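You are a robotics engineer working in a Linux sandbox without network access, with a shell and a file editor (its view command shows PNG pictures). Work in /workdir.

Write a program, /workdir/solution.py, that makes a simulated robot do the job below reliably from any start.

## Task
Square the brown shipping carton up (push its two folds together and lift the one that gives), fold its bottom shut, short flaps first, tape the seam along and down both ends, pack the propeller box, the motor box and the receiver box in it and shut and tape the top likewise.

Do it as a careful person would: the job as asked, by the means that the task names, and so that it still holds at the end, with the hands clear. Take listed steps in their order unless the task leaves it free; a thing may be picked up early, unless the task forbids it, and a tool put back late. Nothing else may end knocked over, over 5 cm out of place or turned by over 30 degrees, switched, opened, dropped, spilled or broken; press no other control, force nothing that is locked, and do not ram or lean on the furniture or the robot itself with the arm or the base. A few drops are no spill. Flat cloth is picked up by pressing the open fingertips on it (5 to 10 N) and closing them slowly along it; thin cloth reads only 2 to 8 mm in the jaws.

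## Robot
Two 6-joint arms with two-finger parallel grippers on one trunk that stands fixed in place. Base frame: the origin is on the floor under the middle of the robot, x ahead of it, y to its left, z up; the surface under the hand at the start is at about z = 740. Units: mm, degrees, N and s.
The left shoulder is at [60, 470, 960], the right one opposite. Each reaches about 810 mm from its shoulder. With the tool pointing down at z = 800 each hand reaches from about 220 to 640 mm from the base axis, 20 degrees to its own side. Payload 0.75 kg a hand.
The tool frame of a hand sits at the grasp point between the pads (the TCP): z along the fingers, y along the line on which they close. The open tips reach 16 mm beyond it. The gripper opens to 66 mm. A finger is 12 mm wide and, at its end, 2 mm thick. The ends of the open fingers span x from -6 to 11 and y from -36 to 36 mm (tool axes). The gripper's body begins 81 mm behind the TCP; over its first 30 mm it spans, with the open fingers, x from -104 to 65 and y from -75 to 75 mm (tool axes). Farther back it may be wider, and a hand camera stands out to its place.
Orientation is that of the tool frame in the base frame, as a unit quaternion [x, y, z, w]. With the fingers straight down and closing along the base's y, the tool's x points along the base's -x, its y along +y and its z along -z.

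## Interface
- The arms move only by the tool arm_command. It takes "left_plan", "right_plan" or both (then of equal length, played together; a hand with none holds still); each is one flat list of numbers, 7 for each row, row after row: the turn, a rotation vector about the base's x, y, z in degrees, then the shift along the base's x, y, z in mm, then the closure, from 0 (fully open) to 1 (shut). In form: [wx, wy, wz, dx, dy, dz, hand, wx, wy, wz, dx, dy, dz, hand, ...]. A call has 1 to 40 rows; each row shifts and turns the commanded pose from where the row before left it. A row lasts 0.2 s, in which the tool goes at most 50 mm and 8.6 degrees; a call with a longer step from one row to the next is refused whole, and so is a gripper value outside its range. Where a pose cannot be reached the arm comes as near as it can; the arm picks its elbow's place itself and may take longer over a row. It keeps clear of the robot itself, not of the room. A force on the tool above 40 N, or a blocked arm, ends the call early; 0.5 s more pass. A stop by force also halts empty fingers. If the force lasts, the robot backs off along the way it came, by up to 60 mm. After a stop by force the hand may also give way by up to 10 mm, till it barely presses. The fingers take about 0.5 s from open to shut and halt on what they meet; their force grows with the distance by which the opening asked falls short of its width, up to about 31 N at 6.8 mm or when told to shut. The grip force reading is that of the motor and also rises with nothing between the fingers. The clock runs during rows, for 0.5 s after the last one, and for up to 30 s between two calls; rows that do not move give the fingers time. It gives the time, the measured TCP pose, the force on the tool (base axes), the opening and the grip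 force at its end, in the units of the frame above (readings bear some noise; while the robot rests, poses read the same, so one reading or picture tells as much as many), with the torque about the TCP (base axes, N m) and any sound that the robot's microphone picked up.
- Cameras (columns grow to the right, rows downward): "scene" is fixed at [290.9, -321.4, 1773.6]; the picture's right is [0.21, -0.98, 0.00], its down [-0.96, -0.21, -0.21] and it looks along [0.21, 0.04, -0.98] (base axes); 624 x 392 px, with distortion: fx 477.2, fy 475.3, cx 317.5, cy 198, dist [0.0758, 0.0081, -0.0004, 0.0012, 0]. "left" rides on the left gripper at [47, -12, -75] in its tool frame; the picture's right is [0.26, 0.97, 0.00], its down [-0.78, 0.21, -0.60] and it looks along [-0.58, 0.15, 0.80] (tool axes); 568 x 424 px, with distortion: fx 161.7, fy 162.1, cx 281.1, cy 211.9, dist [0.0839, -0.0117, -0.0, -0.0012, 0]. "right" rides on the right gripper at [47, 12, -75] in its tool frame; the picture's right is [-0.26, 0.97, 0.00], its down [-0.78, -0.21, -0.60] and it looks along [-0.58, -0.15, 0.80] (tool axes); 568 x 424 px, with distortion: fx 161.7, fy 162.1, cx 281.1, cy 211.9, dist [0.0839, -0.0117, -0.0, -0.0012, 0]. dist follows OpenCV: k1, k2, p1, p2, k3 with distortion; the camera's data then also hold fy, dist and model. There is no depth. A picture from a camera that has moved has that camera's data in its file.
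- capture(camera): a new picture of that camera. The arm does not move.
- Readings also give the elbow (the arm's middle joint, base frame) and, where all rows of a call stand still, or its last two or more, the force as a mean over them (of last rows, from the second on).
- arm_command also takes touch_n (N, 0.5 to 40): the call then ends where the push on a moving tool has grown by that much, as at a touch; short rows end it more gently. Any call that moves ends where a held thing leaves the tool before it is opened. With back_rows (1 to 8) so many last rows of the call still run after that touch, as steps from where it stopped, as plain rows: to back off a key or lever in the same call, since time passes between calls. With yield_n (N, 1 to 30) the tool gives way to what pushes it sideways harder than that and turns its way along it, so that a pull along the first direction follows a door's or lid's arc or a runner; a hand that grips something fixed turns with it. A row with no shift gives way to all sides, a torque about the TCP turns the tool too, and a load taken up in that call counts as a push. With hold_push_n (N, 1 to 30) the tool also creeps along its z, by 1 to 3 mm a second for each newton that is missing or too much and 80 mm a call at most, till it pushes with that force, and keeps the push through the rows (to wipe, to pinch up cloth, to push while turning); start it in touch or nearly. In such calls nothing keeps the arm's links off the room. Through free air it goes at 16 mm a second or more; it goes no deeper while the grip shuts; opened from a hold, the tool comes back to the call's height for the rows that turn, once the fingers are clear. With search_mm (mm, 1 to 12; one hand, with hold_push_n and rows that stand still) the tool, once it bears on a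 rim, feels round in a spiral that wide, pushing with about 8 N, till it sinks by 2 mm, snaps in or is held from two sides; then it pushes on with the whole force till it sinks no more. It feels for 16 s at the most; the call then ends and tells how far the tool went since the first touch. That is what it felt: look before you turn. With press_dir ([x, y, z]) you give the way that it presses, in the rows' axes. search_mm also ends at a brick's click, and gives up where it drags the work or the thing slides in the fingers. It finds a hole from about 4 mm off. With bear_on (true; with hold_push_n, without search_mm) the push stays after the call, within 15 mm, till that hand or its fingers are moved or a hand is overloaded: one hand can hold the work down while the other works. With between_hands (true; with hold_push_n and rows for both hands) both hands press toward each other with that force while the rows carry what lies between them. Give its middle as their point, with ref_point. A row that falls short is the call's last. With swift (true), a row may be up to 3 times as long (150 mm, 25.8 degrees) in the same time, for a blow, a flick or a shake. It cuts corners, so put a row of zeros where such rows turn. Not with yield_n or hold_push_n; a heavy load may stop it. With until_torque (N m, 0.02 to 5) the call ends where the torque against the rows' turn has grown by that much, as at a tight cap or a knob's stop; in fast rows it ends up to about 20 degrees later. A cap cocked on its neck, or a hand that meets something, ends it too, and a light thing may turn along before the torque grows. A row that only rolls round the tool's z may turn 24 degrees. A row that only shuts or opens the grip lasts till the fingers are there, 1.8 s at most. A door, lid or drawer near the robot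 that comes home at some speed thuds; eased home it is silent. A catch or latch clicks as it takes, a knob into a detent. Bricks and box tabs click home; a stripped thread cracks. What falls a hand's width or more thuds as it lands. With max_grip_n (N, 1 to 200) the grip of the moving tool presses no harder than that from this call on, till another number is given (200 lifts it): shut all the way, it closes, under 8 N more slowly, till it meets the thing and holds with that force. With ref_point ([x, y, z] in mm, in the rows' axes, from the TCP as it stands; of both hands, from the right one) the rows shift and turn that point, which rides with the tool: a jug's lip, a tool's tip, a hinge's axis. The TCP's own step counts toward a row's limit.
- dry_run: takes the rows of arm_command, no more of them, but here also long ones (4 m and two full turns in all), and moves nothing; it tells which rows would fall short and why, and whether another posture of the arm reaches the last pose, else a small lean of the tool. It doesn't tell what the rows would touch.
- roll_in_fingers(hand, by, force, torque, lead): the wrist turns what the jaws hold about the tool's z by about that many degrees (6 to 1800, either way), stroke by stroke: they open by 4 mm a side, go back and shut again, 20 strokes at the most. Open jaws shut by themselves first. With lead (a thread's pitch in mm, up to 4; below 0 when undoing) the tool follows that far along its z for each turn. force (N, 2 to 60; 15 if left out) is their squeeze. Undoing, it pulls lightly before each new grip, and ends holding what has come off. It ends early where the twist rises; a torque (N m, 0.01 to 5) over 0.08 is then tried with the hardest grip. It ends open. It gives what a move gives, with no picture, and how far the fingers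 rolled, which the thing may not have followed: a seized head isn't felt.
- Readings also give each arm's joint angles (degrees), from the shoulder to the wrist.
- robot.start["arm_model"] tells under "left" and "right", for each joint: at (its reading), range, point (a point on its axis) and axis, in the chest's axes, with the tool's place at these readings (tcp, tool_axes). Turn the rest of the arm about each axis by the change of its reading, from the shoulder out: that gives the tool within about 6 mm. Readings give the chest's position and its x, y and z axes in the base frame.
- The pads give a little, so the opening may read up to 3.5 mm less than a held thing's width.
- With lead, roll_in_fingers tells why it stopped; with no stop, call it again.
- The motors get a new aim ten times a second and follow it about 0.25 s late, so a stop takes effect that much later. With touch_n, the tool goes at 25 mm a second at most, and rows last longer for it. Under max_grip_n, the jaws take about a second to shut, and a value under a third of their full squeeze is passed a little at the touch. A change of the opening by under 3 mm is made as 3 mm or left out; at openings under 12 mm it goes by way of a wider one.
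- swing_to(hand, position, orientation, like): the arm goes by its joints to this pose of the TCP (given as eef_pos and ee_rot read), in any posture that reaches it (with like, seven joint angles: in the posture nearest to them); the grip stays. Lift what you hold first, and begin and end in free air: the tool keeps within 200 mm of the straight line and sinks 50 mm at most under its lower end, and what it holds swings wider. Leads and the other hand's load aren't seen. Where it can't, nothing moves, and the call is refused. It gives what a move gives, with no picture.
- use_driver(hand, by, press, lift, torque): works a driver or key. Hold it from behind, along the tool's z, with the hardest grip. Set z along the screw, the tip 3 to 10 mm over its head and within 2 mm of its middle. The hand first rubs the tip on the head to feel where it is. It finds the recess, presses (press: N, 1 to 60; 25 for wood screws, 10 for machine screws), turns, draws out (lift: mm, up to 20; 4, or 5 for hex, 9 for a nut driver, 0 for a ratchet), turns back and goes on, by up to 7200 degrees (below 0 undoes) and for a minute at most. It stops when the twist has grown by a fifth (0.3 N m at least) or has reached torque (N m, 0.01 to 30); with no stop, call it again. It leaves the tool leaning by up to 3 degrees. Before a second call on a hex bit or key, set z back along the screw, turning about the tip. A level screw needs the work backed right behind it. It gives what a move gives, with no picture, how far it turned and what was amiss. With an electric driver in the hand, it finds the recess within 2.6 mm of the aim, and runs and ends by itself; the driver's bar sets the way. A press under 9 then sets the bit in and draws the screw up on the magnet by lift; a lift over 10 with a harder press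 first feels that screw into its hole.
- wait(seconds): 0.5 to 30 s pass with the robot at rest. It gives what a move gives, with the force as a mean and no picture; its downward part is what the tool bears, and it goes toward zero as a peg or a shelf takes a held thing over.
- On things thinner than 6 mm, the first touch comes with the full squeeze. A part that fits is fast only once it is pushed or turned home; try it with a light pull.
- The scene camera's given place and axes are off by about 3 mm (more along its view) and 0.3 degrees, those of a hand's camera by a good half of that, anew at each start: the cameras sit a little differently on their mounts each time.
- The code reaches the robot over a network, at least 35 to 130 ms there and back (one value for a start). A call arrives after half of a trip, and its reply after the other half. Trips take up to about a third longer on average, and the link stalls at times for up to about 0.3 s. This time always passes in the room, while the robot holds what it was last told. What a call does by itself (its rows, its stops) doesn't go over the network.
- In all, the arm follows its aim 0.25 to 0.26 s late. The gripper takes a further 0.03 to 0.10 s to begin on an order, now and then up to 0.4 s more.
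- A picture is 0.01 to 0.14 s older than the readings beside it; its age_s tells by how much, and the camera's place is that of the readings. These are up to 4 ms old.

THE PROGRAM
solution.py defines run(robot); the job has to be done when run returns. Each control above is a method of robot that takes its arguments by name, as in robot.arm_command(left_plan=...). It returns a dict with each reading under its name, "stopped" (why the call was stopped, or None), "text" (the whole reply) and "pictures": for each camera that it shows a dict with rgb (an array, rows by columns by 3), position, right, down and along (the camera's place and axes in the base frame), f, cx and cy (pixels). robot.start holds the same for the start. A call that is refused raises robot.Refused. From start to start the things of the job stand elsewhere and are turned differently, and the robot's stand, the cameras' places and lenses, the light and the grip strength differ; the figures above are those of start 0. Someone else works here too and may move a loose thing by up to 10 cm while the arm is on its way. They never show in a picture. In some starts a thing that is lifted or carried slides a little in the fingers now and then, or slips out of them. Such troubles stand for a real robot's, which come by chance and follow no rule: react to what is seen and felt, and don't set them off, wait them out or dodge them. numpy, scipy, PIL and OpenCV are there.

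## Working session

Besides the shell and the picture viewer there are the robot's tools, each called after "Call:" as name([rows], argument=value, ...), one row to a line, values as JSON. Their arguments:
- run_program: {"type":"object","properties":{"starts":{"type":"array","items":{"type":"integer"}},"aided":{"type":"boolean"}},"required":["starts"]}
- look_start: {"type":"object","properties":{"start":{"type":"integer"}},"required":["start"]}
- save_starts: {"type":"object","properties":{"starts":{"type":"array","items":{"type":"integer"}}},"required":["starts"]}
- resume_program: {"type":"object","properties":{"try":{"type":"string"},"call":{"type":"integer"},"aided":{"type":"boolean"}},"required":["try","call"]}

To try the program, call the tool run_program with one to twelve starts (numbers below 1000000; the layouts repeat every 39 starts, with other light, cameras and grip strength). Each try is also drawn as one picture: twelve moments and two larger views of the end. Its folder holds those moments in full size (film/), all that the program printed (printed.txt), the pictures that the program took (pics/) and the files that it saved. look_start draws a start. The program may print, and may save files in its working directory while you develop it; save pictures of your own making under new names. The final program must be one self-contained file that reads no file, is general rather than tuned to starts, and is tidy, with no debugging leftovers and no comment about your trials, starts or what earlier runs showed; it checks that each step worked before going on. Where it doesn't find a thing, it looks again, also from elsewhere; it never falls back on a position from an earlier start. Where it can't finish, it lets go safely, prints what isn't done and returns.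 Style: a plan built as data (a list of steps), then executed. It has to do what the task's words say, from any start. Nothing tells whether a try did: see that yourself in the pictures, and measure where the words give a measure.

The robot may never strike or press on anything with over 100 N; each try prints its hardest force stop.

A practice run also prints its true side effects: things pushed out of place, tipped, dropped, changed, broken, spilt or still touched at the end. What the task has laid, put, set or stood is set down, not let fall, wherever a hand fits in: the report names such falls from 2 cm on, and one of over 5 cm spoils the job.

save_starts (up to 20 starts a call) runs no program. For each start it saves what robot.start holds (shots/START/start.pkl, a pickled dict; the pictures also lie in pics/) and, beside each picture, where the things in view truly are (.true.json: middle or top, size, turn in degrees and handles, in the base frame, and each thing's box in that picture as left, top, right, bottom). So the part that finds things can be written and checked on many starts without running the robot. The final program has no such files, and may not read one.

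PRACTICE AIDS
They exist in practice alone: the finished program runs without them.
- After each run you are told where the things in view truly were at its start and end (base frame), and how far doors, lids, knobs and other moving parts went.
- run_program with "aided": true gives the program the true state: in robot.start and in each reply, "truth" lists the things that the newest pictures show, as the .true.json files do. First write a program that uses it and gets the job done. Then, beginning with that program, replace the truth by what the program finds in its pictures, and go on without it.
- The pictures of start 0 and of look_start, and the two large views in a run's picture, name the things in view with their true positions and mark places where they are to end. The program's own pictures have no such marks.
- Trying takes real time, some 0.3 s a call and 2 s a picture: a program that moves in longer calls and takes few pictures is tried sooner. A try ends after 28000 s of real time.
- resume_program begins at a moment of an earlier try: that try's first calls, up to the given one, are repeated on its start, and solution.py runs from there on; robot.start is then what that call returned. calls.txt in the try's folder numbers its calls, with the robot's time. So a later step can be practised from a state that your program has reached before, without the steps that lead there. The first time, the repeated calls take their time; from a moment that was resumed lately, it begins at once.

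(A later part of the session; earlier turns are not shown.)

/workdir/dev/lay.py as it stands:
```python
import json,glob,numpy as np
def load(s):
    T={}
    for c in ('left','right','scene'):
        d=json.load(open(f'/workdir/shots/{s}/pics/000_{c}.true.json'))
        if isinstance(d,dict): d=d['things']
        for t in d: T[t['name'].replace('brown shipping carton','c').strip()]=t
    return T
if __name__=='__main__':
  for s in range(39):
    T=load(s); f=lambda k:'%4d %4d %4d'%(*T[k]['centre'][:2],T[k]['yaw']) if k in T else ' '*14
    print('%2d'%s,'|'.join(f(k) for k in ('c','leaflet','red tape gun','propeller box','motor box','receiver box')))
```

```bash
cd /workdir; sed -n 481,990p dev/job.py
```

```text
            if distance(others, lying(np.add(size, (24, 50, 0)), place)) > 2 and min(room("left", *pose, solids) for pose in poses) > 4:
                break
        else:
            raise Trouble(f"there is no room for the {name}")
        p, R = poses[0]
        self.travel(left=(p + 65 * Z, R), within=5)
        body.go(left=(p + 14 * Z,), speed=16, within=4)
        body.move(left=(p,), speed=5)
        self.release()
        self.boxes[name] = place
        self.parked.add(name)

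    def park(self, name):
        self.pick(name, PLAIN_GRIPS)
        self.set_down()

    def clear_table(self):
        for name in BOXES.keys() - self.boxes.keys():
            self.see_box(name, None)
        for name in sorted(BOXES.keys() - self.parked, key=lambda name: norm(at(self.boxes[name], 960) - SHOULDER["left"])):
            self.park(name)

    def table_clear(self):
        self.withdraw("left")
        for name in BOXES:
            if self.see_box(name, None)[1] < min(self.edges[1] - 40, 290) - 25:
                self.parked.discard(name)
        return len(self.parked) == len(BOXES)

    def pack(self, name):
        body, (grip, way) = self.body, PACKING[name]
        self.pick(name, [grip])
        yaw = self.carton[2]
        way = [box_grip(at(self.carton, TABLE) + turn(Z * yaw) @ step, yaw + 90, BOXES[name].size, *grip) for step in way]
        self.travel(left=way[0], within=4)
        body.go(left=way[1], speed=16, within=2)
        body.move(left=way[2:], speed=5)
        if norm(body["left"].p - way[-1][0]) > 10:
            raise Trouble(f"the {name} does not go down into the carton")
        self.release()
        self.put = name
        body.move(left=way[0], speed=20)

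    def packed(self, name):
        """Whether the box shows in the carton: by its colour or, under glare, as a patch where it was let go."""
        self.withdraw("left")
        place = self.see_carton()
        shares = (inside_shares(view, BOXES[name], place, PACKING[name][1][-1]) for view in self.views(None, "left", INSIDE_LOOKOUTS))
        return any(coloured > 0.3 or (name == self.put and covered > 0.8) for coloured, covered in shares)

    # ------------------------------------------------------------ squaring up

    def place_blank(self):
        """Drag the flat carton to where both hands reach it."""
        self.carton = None
        body, goal = self.body, self.station("flat") - min(self.cramped(), 18) * X
        for _ in range(4):
            if apart(self.see_blank(), goal) < 14:
                return
            places, solids = np.linspace(self.flat, goal, 5), self.obstacles()
            ways = [[pressing(at(place, TABLE + 12) + turn(Z * place[2]) @ [100, 25, 0], place[2] + swing, lean) for place in places]
                    for lean in (10, 0, 20, 30) for swing in (90, 110, 130, 70, 50)]
            way = max(ways, key=lambda way: min(20, *(room("right", p, R, solids) for p, R, _ in way)))
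            p, R, grip = way[0]
            self.travel(right=(p + 60 * Z, R, grip))
            body.go(right=(p + 10 * Z,), speed=18, within=4)
            body.move(right=[(p,), (p, None, None, -10 * Z)], speed=5)
            rise, push = (body["right"].p[2] - p[2]) * Z, 4 * unit(way[-1][0] - p) - 10 * Z
            body.move(right=[(p + rise, R, None, push) for p, R, _ in way], speed=14)
            body.move(right=[body.shift("right", 0, None, NO_PUSH), body.shift("right", 60 * Z)], speed=20)
            self.flat = goal
            self.withdraw("right")
        raise Trouble("the flat carton does not follow the fingers")

    def opening_grips(self, x, y, yaw, rise, lift, angle, back_bend, front_bend, pull):
        axes = carton_axes(yaw, rise)
        u, n, h = axes.T
        k, s = cs(angle)
        across = SHORT * (k * u + s * h)
        origin = at(A([x + self.ahead / 2, y, 0]) - across / 2, TABLE + lift + (HINGE_LONG + FLAP) * cs(rise)[1])
        hinge = origin - HINGE_LONG * n
        front = flap_grip(hinge + FRONT_AT * u + 2 * h, axes, -1, front_bend, FRONT_FAN, PINCH)
        back = flap_grip(hinge + (BACK_AT - SHORT) * u + across + 5 * h, axes, 1, back_bend, BACK_FAN, PINCH)
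        force = pull * (k * h - s * u)
        return (*front, None, -force), (*back, None, force)

    def catch_flap(self):
        """Hold the flat carton down, and get a finger under the flap of the wall that lies uppermost."""
        body = self.body
        origin, axes = at(self.flat, TABLE), carton_axes(self.flat[2])
        u, n, _ = axes.T
        spot, hold, _ = reaching("left", origin + 125 * u + 15 * n + 12 * Z)
        hinge = origin + BACK_AT * u - HINGE_LONG * n + 11 * Z
        R = flap_grip(hinge, axes, 1, 62, BACK_FAN, 0)[1]
        near_tip = TIP * R[:, 2] + SPAN / 2 * R[:, 1]
        start = at(hinge - (FLAP + 7) * n - near_tip, TABLE + lowest(R))
        body.go(left=(spot + 90 * Z, hold, 0), right=(start + 110 * Z, R, 0), by_joints=True, within=9)
        body.go(left=(spot + 10 * Z,), right=(start + 10 * Z,), within=4)
        body.move(left=[(spot,), (spot, None, None, -15 * Z)], right=[(start,), (start, None, None, -3 * Z)], speed=6)
        start[2] = body["right"].p[2]
        body.move(left=(None, None, None, -15 * Z - 2 * n),
                  right=[(start + 2 * Z, None, None, NO_PUSH), (start + 8 * n + 3.5 * Z,), (start + 10 * n + 5 * Z, None, None, 3 * n)], speed=4)
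        for bend, depth in ((10, 6), (25, 8), (40, 10), (55, 12), (66, 14)):
            k, s = cs(bend)
            edge = hinge + FLAP * (s * Z - k * n)
            push = 2.5 * (k * n - s * Z) + min(4, bend / 7) * (k * Z + s * n)
            body.move(left=(None, None, None, -15 * Z - (push @ n) * n), right=(edge + depth * R[:, 2] - near_tip, None, None, push), speed=9)
        p, R = flap_grip(hinge, axes, 1, 62, BACK_FAN, PINCH)
        body.move(right=(p, R, 1), speed=9, hold=2)
        self.robot.tr()  #D
        if body["right"].width < 1.5:
            raise Trouble("the flap slipped off the finger")

    def pull_open(self):
        """Raise the carton by that flap, take the opposite one, draw the walls apart and stand it on end."""
        body = self.body
        back_off = level(SHOULDER["left"] - body["left"].p)
        body.move(left=[body.shift("left", 0, None, NO_PUSH), body.shift("left", 30 * Z + 30 * back_off),
                        body.shift("left", 150 * Z + 130 * back_off)], right=body.shift("right", 0, None, NO_PUSH))
        (p, R, *_), back = self.opening_grips(345, -85, -88, 45, 2, 2, 42, 0, 0)
        body.go(left=(p - 150 * R[:, 2], R, 0.45), by_joints=True, within=9)
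        body.go(right=back, speed=20)
        body.go(left=(p - 55 * R[:, 2], R, 0.45))
        body.go(left=(p,), speed=12)
        body.move(left=(None, None, 1), hold=3)
        if min(body[hand].width for hand in HANDS) < 1.5:
            raise Trouble("the hands do not hold both flaps")
        stages = [self.opening_grips(*stage) for stage in (
            (338, -82, -92, 50, 10, 10, 35, 0, 1), (335, -80, -97, 55, 16, 20, 30, 0, 2), (335, -80, -105, 64, 20, 33, 27, 3, 3),
            (335, -80, -112, 72, 20, 45, 25, 5, 3), (340, -75, -121, 82, 20, 58, 22, 8, 3), (350, -70, -131, 90, 18, 75, 20, 10, 3),
            (360, -65, -142, 90, 18, 92, 20, 12, 3), (365, -60, -148, 90, 18, 104, 20, 12, 3), (370, -55, -140, 90, 16, 88, 20, 6, 1),
            (375, -50, -131, 90, 12, 74, 20, 2, 0), (375, -50, -131, 90, 1, 74, 20, 2, 0))]
        for part in (stages[:8], stages[8:]):
            body.move(left=[front for front, _ in part], right=[back for _, back in part], speed=12)
            self.robot.tr()  #D
        self.carton = A([375 + self.ahead / 2, -50, -131, 66, 0, 0, -23, 0])
        body.move(left=(None, None, 0.5), right=(None, None, 0.5), hold=3)
        body.move(**{hand: body.shift(hand, -45 * body[hand].R[:, 2]) for hand in HANDS}, speed=15)
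        body.go(**AWAY, by_joints=True, within=99)

    def stands(self):
        guess = A([375, -50, -131, 60, 0, 0, -23, 0.0]) if self.carton is None else self.carton
        fit = find_carton(self.eyes.look(), guess, (20, 20, 8, 10, 8, 8, 8, 8), False)
        print('   stands', fit.values, round(fit.share, 2))  #D
        self.carton = fit.values if fit.share > 0.55 else None
        return self.carton is not None

    def fold_grips(self, middle, diagonal, angle, depth, width, push):
        k, s = cs(angle)
        across = A([LONG + SHORT * k, SHORT * s])
        e, bisector = heading(diagonal), heading(diagonal - bearing(across) + angle / 2)
        grips = {}
        for hand, side in SIDE.items():
            R = leaning(side * bisector, 65, np.cross(side * bisector, Z))
            tips = at(middle, TABLE + FLAP + HINGE_LONG) - side * (e * norm(across) / 2 - depth * bisector)
            grips[hand] = tips - TIP * R[:, 2], R, 1 - width / SPAN, side * push * e
        return grips

    def push_folds(self):
        """Push the two folds together, past square, till the carton springs back to square."""
        body, end, goal = self.body, self.station("short flaps") + 36 * Z, 137
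        for attempt in range(4):
            x, y, yaw, rest = self.carton[:4]
            if rest > 89.5:
                break
            k, s = cs(rest)
            start = A([x, y, yaw + bearing([LONG + SHORT * k, SHORT * s])])
            width = 24 + (rest - 63) * 0.6
            if attempt == 0:
                body.go(**self.fold_grips(start, start[2], rest, -45, width, 0), by_joints=True, within=5)
            body.go(**self.fold_grips(start, start[2], rest, -8, width, 0), speed=15, within=3)
            stages = []
            for share in np.linspace(0, 1, 6):
                angle = rest + share * (goal - rest)
                k, s = cs(angle)
                force = min(550, 16 * (angle - rest)) * math.hypot(LONG + SHORT * k, SHORT * s) / (LONG * SHORT * s)
                k, s = cs(angle / 2)
                reach, place = width / 2 / cs(rest / 2)[1] + share, start + share * (end - start)
                stages.append(self.fold_grips(place, place[2], angle, reach * k - 8, 2 * reach * s, force))
            body.move(**together(stages), speed=8)
            self.robot.tr()  #D
            body.move(**self.fold_grips(end, end[2], 88, -10, 48, 0), speed=10)
            body.go(**self.fold_grips(end, end[2], 88, -45, 48, 0), speed=20, within=99)
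            self.carton[:4] = *end[:2], end[2] - 35, 88
            self.carton = find_carton(self.eyes.look(), self.carton, (20, 20, 8, 10, 8, 8, 8, 8), False).values
            print('   pushed', self.carton)  #D
            goal = min(goal + 91.5 - self.carton[3], 141)
        self.withdraw(*HANDS)

    def resquare(self):
        if self.carton[3] < 86:
            self.push_folds()

    def square(self):
        return 86 < self.see_carton()[3] < 98

    # ------------------------------------------------------------ flaps

    def fold_short(self):
        """Bend both short flaps in so far that they spring back to about level."""
        body, yaw, middle = self.body, self.carton[2], self.rim_middle() - HINGE_LONG * Z
        ways = {}
        for hand, side in SIDE.items():
            inward = side * heading(yaw)
            hinge = middle - inward * LONG / 2 + HINGE_SHORT * Z + 3 * heading(yaw + 90)
            ways[hand] = []
            for bend, reach, lean in ((-12, 74, 25), (0, 74, 25), (15, 74, 25), (30, 73, 25), (45, 71, 25), (65, 66, 25), (85, 61, 25),
                                      (105, 57, 23), (130, 55, 15), (160, 55, 2)):
                k, s = cs(bend)
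                normal = s * Z - k * inward
                R = leaning(inward, lean, heading(yaw - 90))
                tip = hinge + reach * (k * Z + s * inward) + (BOARD + 1 + 5.5 * abs(R[:, 0] @ normal)) * normal
                push = np.clip(bend / 35, 0, 1) * 240 / reach * (-normal - 0.6 * max(k, 0) * Z)
                ways[hand].append((tip - R @ [3.5, 0, TIP], R, 0, push))
        self.travel(**{hand: (way[0][0] + 32 * Z, way[0][1], way[0][2]) for hand, way in ways.items()})
        body.go(**{hand: way[0] for hand, way in ways.items()}, speed=20)
        for i in range(1, 6):
            body.move(**{hand: way[i] for hand, way in ways.items()}, speed=7)
        body.move(**{hand: way[6:] for hand, way in ways.items()}, speed=9, hold=20)
        self.robot.tr()  #D
        if body.lag(*HANDS) < 16 + 99 * self.robot.fake:
            self.carton[[5, 7]] = 90
        body.move(**{hand: [(*way[8][:3], way[8][3] / 2), (*way[7][:3], NO_PUSH), way[6][:3], (way[6][0] + 75 * Z,)]
                     for hand, way in ways.items()}, speed=14)

    def short_flaps_down(self):
        return self.square() and min(self.carton[[5, 7]]) > 72

    def slide(self, station):
        """Take the open carton along the table by its back flap."""
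        body, goal, height, bend = self.body, self.station(station), self.rim_middle()[2], -self.carton[6]
        if bend < -20 or (norm(self.carton[:2] - goal[:2]) < 12 and abs(self.carton[2] - goal[2]) < 3.5):
            return

        def grip(place, fan, reach=72):
            x, y, yaw = place
            hinge = A([x, y, height]) + (SHORT + BOARD) / 2 * heading(yaw + 90)
            return flap_grip(hinge, carton_axes(yaw, 90), 1, bend, fan, reach)

        places = np.linspace(self.carton[:3], goal, 5)
        fan = max(range(0, 50, 5), key=lambda fan: min(25, *(ease("right", *grip(place, fan)) for place in places)) - fan / 20)
        self.travel(right=(*grip(places[0], fan, 112), 0))
        body.go(right=grip(places[0], fan), speed=15)
        body.move(right=(None, None, 1), hold=3)
        if body["right"].width < 1.5:
            raise Trouble("the fingers missed the flap")
        body.move(right=[grip(place, fan) for place in places[1:]], speed=16)
        body.move(right=(None, None, 0.3), hold=2)
        body.move(right=grip(goal, fan, 112), speed=20)
        self.carton[:3] = goal
        if apart(self.see_carton(), goal) > 25:
            raise Trouble("the carton did not follow the hand")

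    def fold_long(self):
        """Fold the long flaps down; the left hand stays on them."""
        body, rim_middle, (yaw, _, front, _, back, _) = self.body, self.rim_middle(), self.carton[2:]
        self.top, across = rim_middle + BOARD * Z, heading(yaw + 90)

        def on_flap(inward, bend, reach):
            k, s = cs(bend)
            normal = s * Z - k * inward
            return rim_middle + 42 * heading(yaw) - inward * SHORT / 2 + reach * (k * Z + s * inward) + BOARD * normal, normal

        def left(bend, reach, force):
            spot, normal = on_flap(across, bend, reach)
            R = leaning(across, 42 + max(bend, 0) / 9, heading(yaw + 180))
            return spot + 16 * heading(yaw) + 6.5 * abs(R[:, 0] @ normal) * normal - R @ [3.5, 0, TIP], R, 0, -force * normal

        def right(bend, reach, force):
            spot, normal = on_flap(-across, bend, reach)
            R = leaning(-across, 42 - bend / 4, -across)
            return spot - R @ [3.5, 35, TIP], R, 0, -force * normal

        if min(front, back) > 82:
            hold = left(90, 97, 0)
            self.travel(left=(hold[0] + 40 * Z, *hold[1:3]))
            body.move(left=[hold, (None, None, None, -13 * Z)], speed=9)
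            return
        brace, start = left(0, -14, 0), right(back - 14, 66, 0)
        self.travel(left=(brace[0] - 40 * across, *brace[1:3]), right=(start[0] + 25 * unit(across + Z * (back > 0)), *start[1:3]))
        body.go(left=(brace[0] - 6 * across,), right=start, speed=20)
        body.move(left=brace, right=right(back - 3, 66, 0), speed=5)
        steps = [(back + 15, 66, 2.5), (back + 30, 66, 4.5)] if back < 0 else []
        steps += [step for step in ((35, 64, 5.5), (55, 62, 6), (75, 59, 6.5), (90, 57, 7)) if step[0] > back - 5]
        for part in filter(None, (steps[:3], steps[3:])):
            body.move(left=[left(0, -14, force * cs(bend)[0]) for bend, _, force in part], right=[right(*step) for step in part], speed=9)
        hook, steps = right(90, 57, 10), [(15, 70, 2.5), (30, 70, 5), (45, 72, 5.5), (58, 80, 5), (70, 89, 4.5), (81, 95, 4.5), (90, 97, 5)]
        reach = np.interp(front, *np.transpose(steps)[:2])
        clear = [left(0, 90, 0)] if front > 20 else []
        body.move(left=[(brace[0] - 22 * across,), *clear, left(front - 14, reach, 0)], right=hook, speed=14)
        steps = [(front, reach, 0)] + [step for step in steps if step[0] > front - 3]
        for part in filter(None, (steps[:3], steps[3:5], steps[5:])):
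            body.move(left=[left(*step) for step in part],
                      right=[(*hook[:3], hook[3] - force * cs(bend)[0] * across) for bend, _, force in part], speed=9)
            self.robot.tr()  #D
            if body.lag("left") > 22 + 99 * self.robot.fake:
                raise Trouble("the long flaps jam")
        body.move(left=(None, None, None, -13 * Z), right=(None, None, None, NO_PUSH))
        body.move(right=body.shift("right", 80 * Z + 40 * across), speed=20)
        self.carton[4:] = 90
        self.top[:2] = self.see_carton((8, 8, 3, 2, 0, 0, 0, 0))[:2]

    # ------------------------------------------------------------ taping

    def take_gun(self):
        body, arm = self.body, self.body["right"]
        for _ in range(4):
            place = self.gun
            over = easy_gun_way(place)[0]
            self.travel(right=(*over, 0), within=5)
            if apart(place, self.see_gun("right")) < 20 and norm(arm.p - over[0]) < 20:
                break
        else:
            raise Trouble("the tape gun does not lie still")
        way = easy_gun_way(self.gun)
        body.go(right=way[0], speed=12)
        body.go(right=way[1], speed=12)
        body.move(right=(None, None, 1), hold=4)
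        if not 17 < arm.width < 30:
            raise Trouble("the fingers missed the gun's handle")
        arm.weight, arm.point = (-GUN_TOOL.T @ GUN_GRIP, 6 * Z), GUN_TOOL.T @ (ROLLER - GUN_GRIP)
        self.loads["right"], self.slip = [placed(GUN, -GUN_TOOL.T @ GUN_GRIP, GUN_TOOL.T)], np.zeros(6)
        self.gun_home = self.gun_home or (self.gun, way)
        body.move(right=way[2:], speed=9)
        self.feel_gun()

    def feel_gun(self):
        """See how the gun sits in the fingers. Returns where its roller is."""
        arm, view = self.body["right"], self.eyes.look("right")

        def pose(slip):
            axes = arm.R @ (turn(slip[3:]) @ GUN_TOOL).T
            return arm.p - axes @ (GUN_GRIP + slip[:3]), axes

        slip, share = match_gun(view, pose, self.slip, A([8, 1.5, 6, 4, 10, 5.0]), (40, 25, 12, 6, 3, 2))
        if share > 0.15:
            self.slip = slip
        p, axes = pose(self.slip)
        self.robot.gun(p, axes, slip, share)  #D
        return p + axes @ ROLLER

    def roller_at(self, along, up, pitch, forward_push=0, upward_push=0):
        travel = heading(self.carton[2])
        roller = self.top + along * travel + up * Z + self.drift * np.cross(Z, travel)
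        pose = gun_pose(roller, travel, pitch, GUN_GRIP + self.slip[:3], turn(self.slip[3:]) @ GUN_TOOL)
        return *pose, None, forward_push * travel + upward_push * Z

    def roll(self, way):
        """Lead the roller along a way, keeping it on the seam."""
        for step in way:
            self.body.move(right=self.roller_at(*step), speed=8)
            self.drift -= 0.6 * (self.feel_gun() - self.top) @ heading(self.carton[2] + 90)

    def tape(self):
        """Up the far end, along the seam and down the near end in one stroke, while the left hand holds the carton."""
        body, along, across, self.drift = self.body, heading(self.carton[2]), heading(self.carton[2] + 90), 0
        p, R, *_ = self.roller_at(-160, -43, 88)
        self.travel(right=(p + 130 * across + 40 * Z, R))
        body.go(right=(p,), speed=20, within=3)
        self.feel_gun()
        body.go(right=self.roller_at(-146, -43, 88), speed=8)
        self.roll(START_WALL)
        aside = -66 * across - 30 * along
        body.move(left=[body.shift("left", *step) for step in (
            (0, None, NO_PUSH), (18 * Z,), (18 * Z + aside,), (aside,), (aside, None, -14 * Z))], speed=14)
        self.roll(SEAM + END_WALL)
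        for step in CUT:
            self.roll([step])
            if body.heard[-1:] == ["snap"]:
                break
        p, R, *_ = self.roller_at(160, 50, 50)
        body.move(right=[self.roller_at(160, -30, 55), (p, R), (p + 130 * across + 20 * Z,)], speed=14)
        body.move(left=[body.shift("left", 0, None, NO_PUSH), body.shift("left", 60 * Z + aside / 2)], speed=20)

    def return_gun(self):
        body, (place, way) = self.body, self.gun_home
        self.travel(right=way[-1])
        body.move(right=way[-2:0:-1], speed=9)
        self.unload("right")
        self.gun, self.gun_home = place, None
        body.move(right=(None, None, 0.2), hold=3)
        body.move(right=way[0], speed=15)

    def sealed(self):
        """Whether the long flaps stay shut and the tape shows along the seam and down both ends."""
        if min(self.see_carton()[[4, 6]]) < 78:
            return False
        top, along, across = self.rim_middle() + BOARD * Z, heading(self.carton[2]), heading(self.carton[2] + 90)
        shares = [taped(self.eyes.look(), top - 110 * along, along, across, 220)]
        for hand, side in SIDE.items():
            edge = top + side * (LONG / 2 + BOARD) * along
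            seen = []
            for pose in wall_lookouts(hand, self.eyes.mounts[hand], edge - 25 * Z, side * along, self.obstacles())[:9:4]:
                if min(shares) > 0.7 and max(seen, default=0) <= 0.7:
                    self.travel(**{hand: (*pose, 0)}, within=99)
                    seen.append(taped(self.eyes.look(hand), edge - 14 * Z, -Z, across, 20))
            shares.append(max(seen, default=1))
            self.withdraw(hand)
        print('    sealed', shares, self.robot.truth.get('red tape gun'))  #D
        return min(shares) > 0.7

    # ------------------------------------------------------------ turning over

    def turn_over(self):
        """Lift the carton between both hands, roll it over and set it down on its bottom."""
        body, place = self.body, self.carton[:3]
        station, end = self.station("turning"), self.station("packing")
        self.travel(**wall_grips(place, 856, 0, gap=40))
        body.go(**wall_grips(place, 856, 0, gap=6), speed=12)
        body.move(**together([wall_grips(place, 856, 0), wall_grips(place, 856, 0, 10)]), speed=3, hold=1)
        if body.lag(*HANDS) > 14 + 99 * self.robot.fake:
            raise Trouble("the carton is not between the hands")
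        body.move(**together([wall_grips(place, 885, 0, 10), wall_grips(station, 930, 0, 10)]), speed=14)
        body.move(**together([wall_grips(station, 930, roll, 10) for roll in range(15, 181, 15)]), speed=16)
        self.robot.tr()  #D
        self.upright, self.carton = True, A([*end, 180 - self.carton[3], 0, 0, 0, 0])
        body.move(**together([wall_grips(end, 840, 180, 10), wall_grips(end, 813, 180, 10)]), speed=10)
        body.move(**together([wall_grips(end, 813, 180), wall_grips(end, 822, 180, gap=40)]), speed=10)

    def turned(self):
        return self.square() and self.upright

    def spread_flaps(self):
        """Bend the long top flaps outward, to make way for the hand."""
        body, yaw, stages = self.body, self.carton[2], []
        for bend, reach, lean in ((-20, 68, 28), (-4, 68, 26), (13, 68, 24), (30, 66, 20), (45, 64, 16), (62, 62, 14)):
            k, s = cs(bend)
            stages.append({})
            for hand, side in SIDE.items():
                outward = -side * heading(yaw + 90)
                normal, R = s * Z - k * outward, leaning(-outward, lean, np.cross(outward, Z))
                tip = self.rim_middle() + BOARD * Z + SHORT / 2 * outward + reach * (k * Z + s * outward)
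                push = -np.clip(bend / 30, 0, 1) * 330 / reach * normal
                stages[-1][hand] = tip + 6 * abs(R[:, 0] @ normal) * normal - R @ [3.5, 0, TIP], R, 0, push
        self.travel(**{hand: (p + 45 * Z, R, 0) for hand, (p, R, *_) in stages[0].items()})
        body.go(**stages[0], speed=15)
        body.move(**together(stages[1:]), speed=9, hold=3)
        body.move(**{hand: [(*stages[3][hand][:3], NO_PUSH), stages[1][hand], (stages[1][hand][0] + 45 * Z,)] for hand in HANDS}, speed=14)
        self.carton[[4, 6]] = -31

    def flaps_spread(self):
        return max(self.see_carton()[[4, 6]]) < -18


# ---------------------------------------------------------------- the plan

# A stage is a list of steps and a check, each given as a method of Job with its arguments.
# A stage without a check is made of steps that raise Trouble where they fail.
Stage = namedtuple("Stage", "title steps check")
SHORT_FLAPS = [(Job.slide, "short flaps"), (Job.fold_short,)]
SEAL = [(Job.slide, "seam"), (Job.fold_long,), (Job.take_gun,), (Job.tape,), (Job.return_gun,)]
PLAN = [
    Stage("calibrate the arms", [(Job.calibrate,)], None),
    Stage("find the things", [(Job.survey,)], None),
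    Stage("make room", [(Job.make_room,)], (Job.roomy,)),
    Stage("set the boxes aside", [(Job.clear_table,)], (Job.table_clear,)),
    Stage("open the flat carton", [(Job.place_blank,), (Job.catch_flap,), (Job.pull_open,)], (Job.stands,)),
    Stage("square the carton up", [(Job.push_folds,)], (Job.square,)),
    Stage("fold the bottom's short flaps", [(Job.resquare,), *SHORT_FLAPS], (Job.short_flaps_down,)),
    Stage("shut and tape the bottom", SEAL, (Job.sealed,)),
    Stage("turn the carton over", [(Job.turn_over,)], (Job.turned,)),
    Stage("spread the top's long flaps", [(Job.spread_flaps,)], (Job.flaps_spread,)),
    *(Stage(f"pack the {name}", [(Job.slide, "packing"), (Job.pack, name)], (Job.packed, name)) for name in PACKING),
    Stage("fold the top's short flaps", SHORT_FLAPS, (Job.short_flaps_down,)),
    Stage("shut and tape the top", SEAL, (Job.sealed,)),
]
TRIES = 4


def perform(job, stage):
    """Do a stage till its check holds, TRIES times at most."""
    def call(method, *arguments):
        print('==', method.__name__, *arguments)  #D
        return method(job, *arguments)

    troubled = False
    for _ in range(TRIES):
        try:
            if troubled:
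                job.recover()
                if stage.check and call(*stage.check):
                    return True
            troubled = False
            for step in stage.steps:
                call(*step)
            if not stage.check or call(*stage.check):
                return True
            print(f"{stage.title}: it did not work")
        except (Trouble, job.robot.Refused) as trouble:
            print(f"{stage.title}: {trouble}")
            troubled = True
    return False


def run(robot):
    job = Job(robot)
    for index, stage in enumerate(PLAN):
        if not perform(job, stage):
            with suppress(Trouble, robot.Refused):
                job.recover()
            print("Not done:", "; ".join(left.title for left in PLAN[index:]))
            return
        print("Done:", stage.title)
```

```bash
cd /workdir; cat dev/rig.py; cat dev/S; cat /tmp/f.py; cat /tmp/all.sh; ls runs | tail -30; nproc
```

```text
"""dev harness: logging, truth, resume, fake robot"""
import sys, os, pickle, traceback, time; sys.path.insert(0,'/workdir/dev')
import core
from core import *
import lib
np.set_printoptions(precision=1, suppress=True, linewidth=170)
def log(self,reply,plans):
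    out=f"[{self.robot.n} {reply['time_s']:.0f}s] {(reply['stopped'] or '')[:60]}{','.join(self.heard)}{[(k[:22],v) for k,v in reply.items() if 'reach' in k or 'short' in k] or ''}"
    for h in plans:
        a=self[h]; i=lambda v:' '.join('%.0f'%x for x in v)
        out+=f" {h[0].upper()} p[{i(a.p)}] e[{i(a.p-a.goal[0])}] r[{i(rotvec(a.R@a.goal[1].T))}] F[{i(a.force)}] w{a.width:.0f}"
    print(out.replace('-0 ','0 ').replace('-0]','0]'))
Body.log=log
class Count:
    def __init__(s,robot,n=0): s.r=robot; s.n=n; s.start=robot.start; s.Refused=robot.Refused; s.truth={}; s.note(s.start); s.fake=isinstance(robot,Fake)
    def note(s,r):
        for t in r.get('truth',[]) or []: s.truth[t['name'].replace('brown shipping carton','c').strip()]=t
    def __getattr__(s,k):
        if k.startswith('__'): raise AttributeError(k)
        def f(**kw):
            s.n+=1; r=getattr(s.r,k)(**kw); s.note(r)
            if k!='arm_command' and r.get('heard'): print('    HEARD',k,r['heard'])
            return r
        return f
    def __reduce__(s): return (int,(s.n,))
    def tr(s,*cams):
        if s.fake or not s.truth: return s.truth
        s.truth={}
        for c in cams or ('scene',): s.capture(camera=c)
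        c=s.truth.get('c',{}); sh=lambda k:''.join(w[0] for w in k.split()).upper().replace('F','f',1) if k.startswith('front') else ''.join(w[0] for w in k.split()).upper()
        an={k[2:]:t['now'] for k,t in s.truth.items() if 'now' in t}
        print('    truth',*[c[k] for k in ('centre','yaw','tilt') if k in c],' '.join(f'{sh(k)}={v:.0f}' for k,v in sorted(an.items(),key=lambda kv:kv[0].split()[1:]+[kv[0]]) if abs(v)>1.5))
        g=s.truth.get('red tape gun'); job=getattr(Count,'job',None)
        if g and job and g['centre'][2]>790:
            import mo,job as J; a=job.body['right']; c,G=mo.guntruth(g,a.R@J.GUN_TOOL.T); ro=c+G@J.ROLLER; loc=''
            if hasattr(job,'top'): t=heading(job.carton[2]); loc=A([t,np.cross(Z,t),Z])@(ro-job.top)
            print('    roller',ro.round(),loc,'psi %.0f'%math.degrees(math.atan2(-G[2,0],G[2,1])),'cant %.0f'%math.degrees(G[2,2]),'tcp',(G.T@(a.p-c)).round(),'slip',rotvec(G.T@a.R@J.GUN_TOOL.T).round())
        for k in s.truth:
            if not k.startswith('c') and k not in ('red tape gun','leaflet','motor box','propeller box','receiver box'): print('    ',s.truth[k])
        return s.truth
    def gun(s,p,axes,slip,share):
        import mo,job as J; job=Count.job; t=heading(job.carton[2]); B=A([t,np.cross(Z,t),Z]); top=getattr(job,'top',Z); out='      ro %s slip %s %.2f'%((B@(p+axes@J.ROLLER-top)).round(),slip.round(),share)
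        g=s.truth.pop('red tape gun',None); c=s.truth.get('c')
        if g and c and not isinstance(s.r,Fake):
            cc,G=mo.guntruth(g,axes); t=heading(c['yaw']); B=A([t,np.cross(Z,t),Z]); top=at(A(c['centre'])+86.75*B[1]*(-1 if job.upright else 1),top[2]); B=B*(-1 if job.upright else 1); B[2]=Z
            out+=' true %s psi %.0f cant %.0f'%((B@(cc+G@J.ROLLER-top)).round(),math.degrees(math.atan2(-G[2,0],G[2,1])),math.degrees(G[2,2]))
        print(out.replace('. ',' ').replace('.]',']'))
class Fake:
    Refused=KeyboardInterrupt
    def __init__(s,start):
        s.start=pickle.load(open(f'/workdir/shots/{start}/start.pkl','rb')); s.t=0
        import lay; s.start['truth']=list(lay.load(start).values())
        s.q={h:Arm(h,s.start).q for h in HANDS}; s.cmd={h:forward(h,s.q[h]-SAG) for h in HANDS}; s.w={h:66 for h in HANDS}; s.clear=None
        s.HP={h:{} for h in HANDS}
    def pts(s,h):
        w=int(s.w[h]/11+.5)*11
        if w not in s.HP[h]: s.HP[h][w]=lib.handpts(h,w)
        p,R=forward(h,s.q[h]); P=s.HP[h][w]; return p+P@R.T,P[:,2]<-12
    def leafgap(s,P):
        import eye; j=Count.job; L=getattr(s,'leaf',None)
        if L is None: return 999
        for h in HANDS:
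            if j.loads[h]: P=np.vstack([P,eye.skin(eye.placed(j.loads[h][0],*forward(h,s.q[h])),20)])
        n=-unit(L[0,3]); u=unit(L[0,1]); w=(P-L[0,0])@u; d=(P-L[0,0])@n; d=d[(w>-5)&(w<435)&(P[:,2]<1015)]
        return d.min() if len(d) else 999
    def fat(s):
        names=[f.name for f in traceback.extract_stack()]; return s.boxw() if {'pick','park','pack','set_down'}&set(names) else 23. if {'take_gun','tape','return_gun'}&set(names) else 0
    def boxw(s):
        import eye; f=sys._getframe()
        while 'name' not in f.f_locals or f.f_locals['name'] not in eye.BOXES: f=f.f_back
        return eye.BOXES[f.f_locals['name']].size[1]-2.
    def reply(s):
        r={'stopped':None,'time_s':s.t,'pictures':s.start['pictures']}
        for h in HANDS:
            p,R=forward(h,s.q[h]); j=s.q[h]*([-1,1,1,-1,1,-1] if h=='left' else 1)
            r.update({h+'_eef_pos':p,h+'_ee_rot':Rotation.from_matrix(R).as_quat(),h+'_width':max(s.w[h],3. if not s.fat() else s.fat()),h+'_wrist_force':[0,0,0],h+'_joint angles':np.insert(j,2,0)})
        return r
    def arm_command(s,**kw):
        pl={h:A(kw[h+'_plan']).reshape(-1,7) for h in HANDS if h+'_plan' in kw}; m=[999]*4; q6={h:999 for h in pl}
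        for i in range(len(next(iter(pl.values())))):
            for h,P in pl.items():
                r=P[i]; assert norm(r[:3])<8.6 and norm(r[3:6])<50,r
                p,R=s.cmd[h]; s.cmd[h]=(p+r[3:6],turn(r[:3])@R); q=inverse(h,*s.cmd[h],s.q[h]); assert q is not None
                q=q+SAG; d=q-s.q[h]; s.q[h]=s.q[h]+np.sign(d)*np.maximum(abs(d)-FRICTION,0); s.w[h]=66*(1-r[6]); q6[h]=min(q6[h],abs(q[4]))
            (a,ua),(b,ub)=s.pts('left'),s.pts('right'); both=np.vstack([a[ua],b[ub]])
            c=[lib.gap(a,b),np.maximum(both[:,0]-172,both[:,2]-835).min(),both[:,2].min()-740,s.leafgap(np.vstack([a,b]))]
            m=np.minimum(m,c); s.t+=.2
        s.t+=.6
        print('        hh %.0f plat %.0f tab %.0f thing %.0f'%tuple(m),*[f'{h[0]}{s.q[h].round().astype(int)} q6>{q6[h]:.0f}' for h in pl])
        return s.reply()
    def capture(s,camera): return s.reply()
    def wait(s,seconds): s.t+=seconds; return s.reply()
def play(robot,first=0,last=99,state=None,after=(),before=()):
    """stages first..last of the plan; extra steps are functions of the job"""
    import job as J
    if not isinstance(robot,Fake): sys.stdout=open('log.txt','w',buffering=1)
    if state:
        job=pickle.load(open('/workdir/runs/'+state,'rb')); rb=Count(robot,job.robot); job.robot=job.body.robot=job.eyes.robot=rb
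    else: rb=Count(robot); job=J.Job(rb)
    Count.job=job
    try:
        for f in before: f(job)
        for i,st in list(enumerate(J.PLAN))[first:last+1]:
            print('####',i,st.title)
            if not J.perform(job,st):
                print('FAILED',st.title); job.recover(); return job
            if not isinstance(robot,Fake): pickle.dump(job,open(f'{i}_{rb.n}.pkl','wb'))
        for f in after: f(job)
        print('ALL DONE')
    except Exception: print('CRASH',traceback.format_exc()[-900:])
    return job
def draw(view,solids,error=np.zeros(6),found=None,sc=2):
    import eye
    im=cv2.resize(np.clip(view.rgb,0,255).astype(np.uint8)[:,:,::-1],None,fx=sc,fy=sc,interpolation=cv2.INTER_CUBIC)
    i,w,r=eye.rim(solids,4); P=np.einsum('ni,nij->nj',w,solids[i]); o=view.place+error[:3]
    ok=(eye.entry(solids,o,P-o)>0.995)&((P-o)@view.axes[:,2]>.4*norm(P-o,axis=1))
    for u in view.pixels(P[ok],error): cv2.circle(im,tuple(int(x) for x in (u+.5)*sc),0,(255,0,0),1)
    if found is not None:
        for u in found[1]: cv2.circle(im,tuple(int(x) for x in (u+.5)*sc),2,(0,0,255),-1)
    return im
def things(path):
    import json
    d=json.load(open(path)); d=d['things'] if isinstance(d,dict) else d
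    return {t['name'].replace('brown shipping carton','c').strip():t for t in d}
#!/bin/bash
# summary of a batch: S 082
for d in /workdir/runs/$1*; do echo "== $(basename $d): $(grep -E '^(FAILED|ALL|CRASH)' $d/log.txt) $(grep -E '^\[[0-9]' $d/log.txt | tail -1 | cut -d']' -f1) $(grep -E '^    sealed' $d/log.txt | sed -E 's/np.float64//g; s/\].*//; s/[()]//g; s/(\.[0-9][0-9])[0-9]*/\1/g' | tr -d '\n' | sed 's/ *sealed//g') $(grep -E '^    inside' $d/log.txt | sed 's/    inside//' | tr '\n' ';')"; grep -E "^[a-z].*: |Error" $d/log.txt | cut -c1-130 | sed 's/^/     /'; done
"""offline run on a layout with perfect sight: f.py start [last stage]"""
import sys; sys.path.insert(0,'/workdir/dev')
from rig import *; from job import *
import lay, job, eye
n=int(sys.argv[1]); T=lay.load(n); F=Fake(n); V=View(F.start['pictures']['scene'])
pl=lambda k:A([*T[k]['centre'][:2],T[k]['yaw']],float)
def blank_(s):
    if s.flat is None: s.flat=pl('c') if 'c' in T else find_blank(V)
    s.withdraw(*HANDS); return s.flat
Job.see_blank=blank_
Job.see_box=lambda s,name,*v:s.boxes.setdefault(name,pl(name))
def sg(s,*v):
    if s.gun is None: s.gun=pl('red tape gun') if 'red tape gun' in T else A([460,-560,10.])
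    return s.gun
Job.see_gun=sg
def fc(v,g,*a):
    g=g.copy()
    if g[3]==88: g[3]=91
    return Fit(g,1,0,0)
job.find_carton=fc; job.taped=lambda *a:1; job.inside_shares=lambda *a:(1,1); job.TRIES=1
Eyes.calibrate=lambda *a:None
job.match_gun=lambda v,p,x,*a:(x,1)
job.table_edges=lambda v:eye.table_edges(V)
if job.find_leaflet(V) is not None: F.clear=skin(leaflet(job.find_leaflet(V))[:,:]*1,16)[:0]; F.leaf=leaflet(job.find_leaflet(V))
F.clear=None
_fl=job.find_leaflet
def fl(v):
    j=Count.job
    if j.nudged: F.leaf=leaflet(j.leaflet); return j.leaflet
    return _fl(V)
job.find_leaflet=fl
play(F,0,int(sys.argv[2]) if sys.argv[2:] else 99)
echo ${S:-$(seq 0 38)} | tr " " "\n" | xargs -P2 -I{} sh -c "python3 /tmp/f.py {} $1 > /tmp/f{}.txt 2>&1"
for s in ${S:-$(seq 0 38)}; do awk -v s=$s '/^==/{st=$2} / hh /{ if($2<hh||!n){hh=$2;hs=st}; if($4<pl||!n){pl=$4;ps=st}; if($8<th||!n){th=$8;ts=st}; n++} /^[a-z].*: |Error/{e=$0; es=st} /^\[/{t=$2} END{print s, "hh",hh,hs,"plat",pl,ps,"leaf",th,ts,t,es,e}' /tmp/f$s.txt; done | cut -c1-170
070_start31
071_start14
072_start14
073_start14
074_start14
075_start14
076_start12
076_start14
076_start31
076_start9
077_start9
078_start9
079_start9
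080_start9
081_start12
081_start14
081_start23
081_start3
081_start31
081_start9
082_start0
082_start19
082_start2
082_start22
082_start27
082_start34
082_start36
082_start38
082_start5
082_start7
2
```

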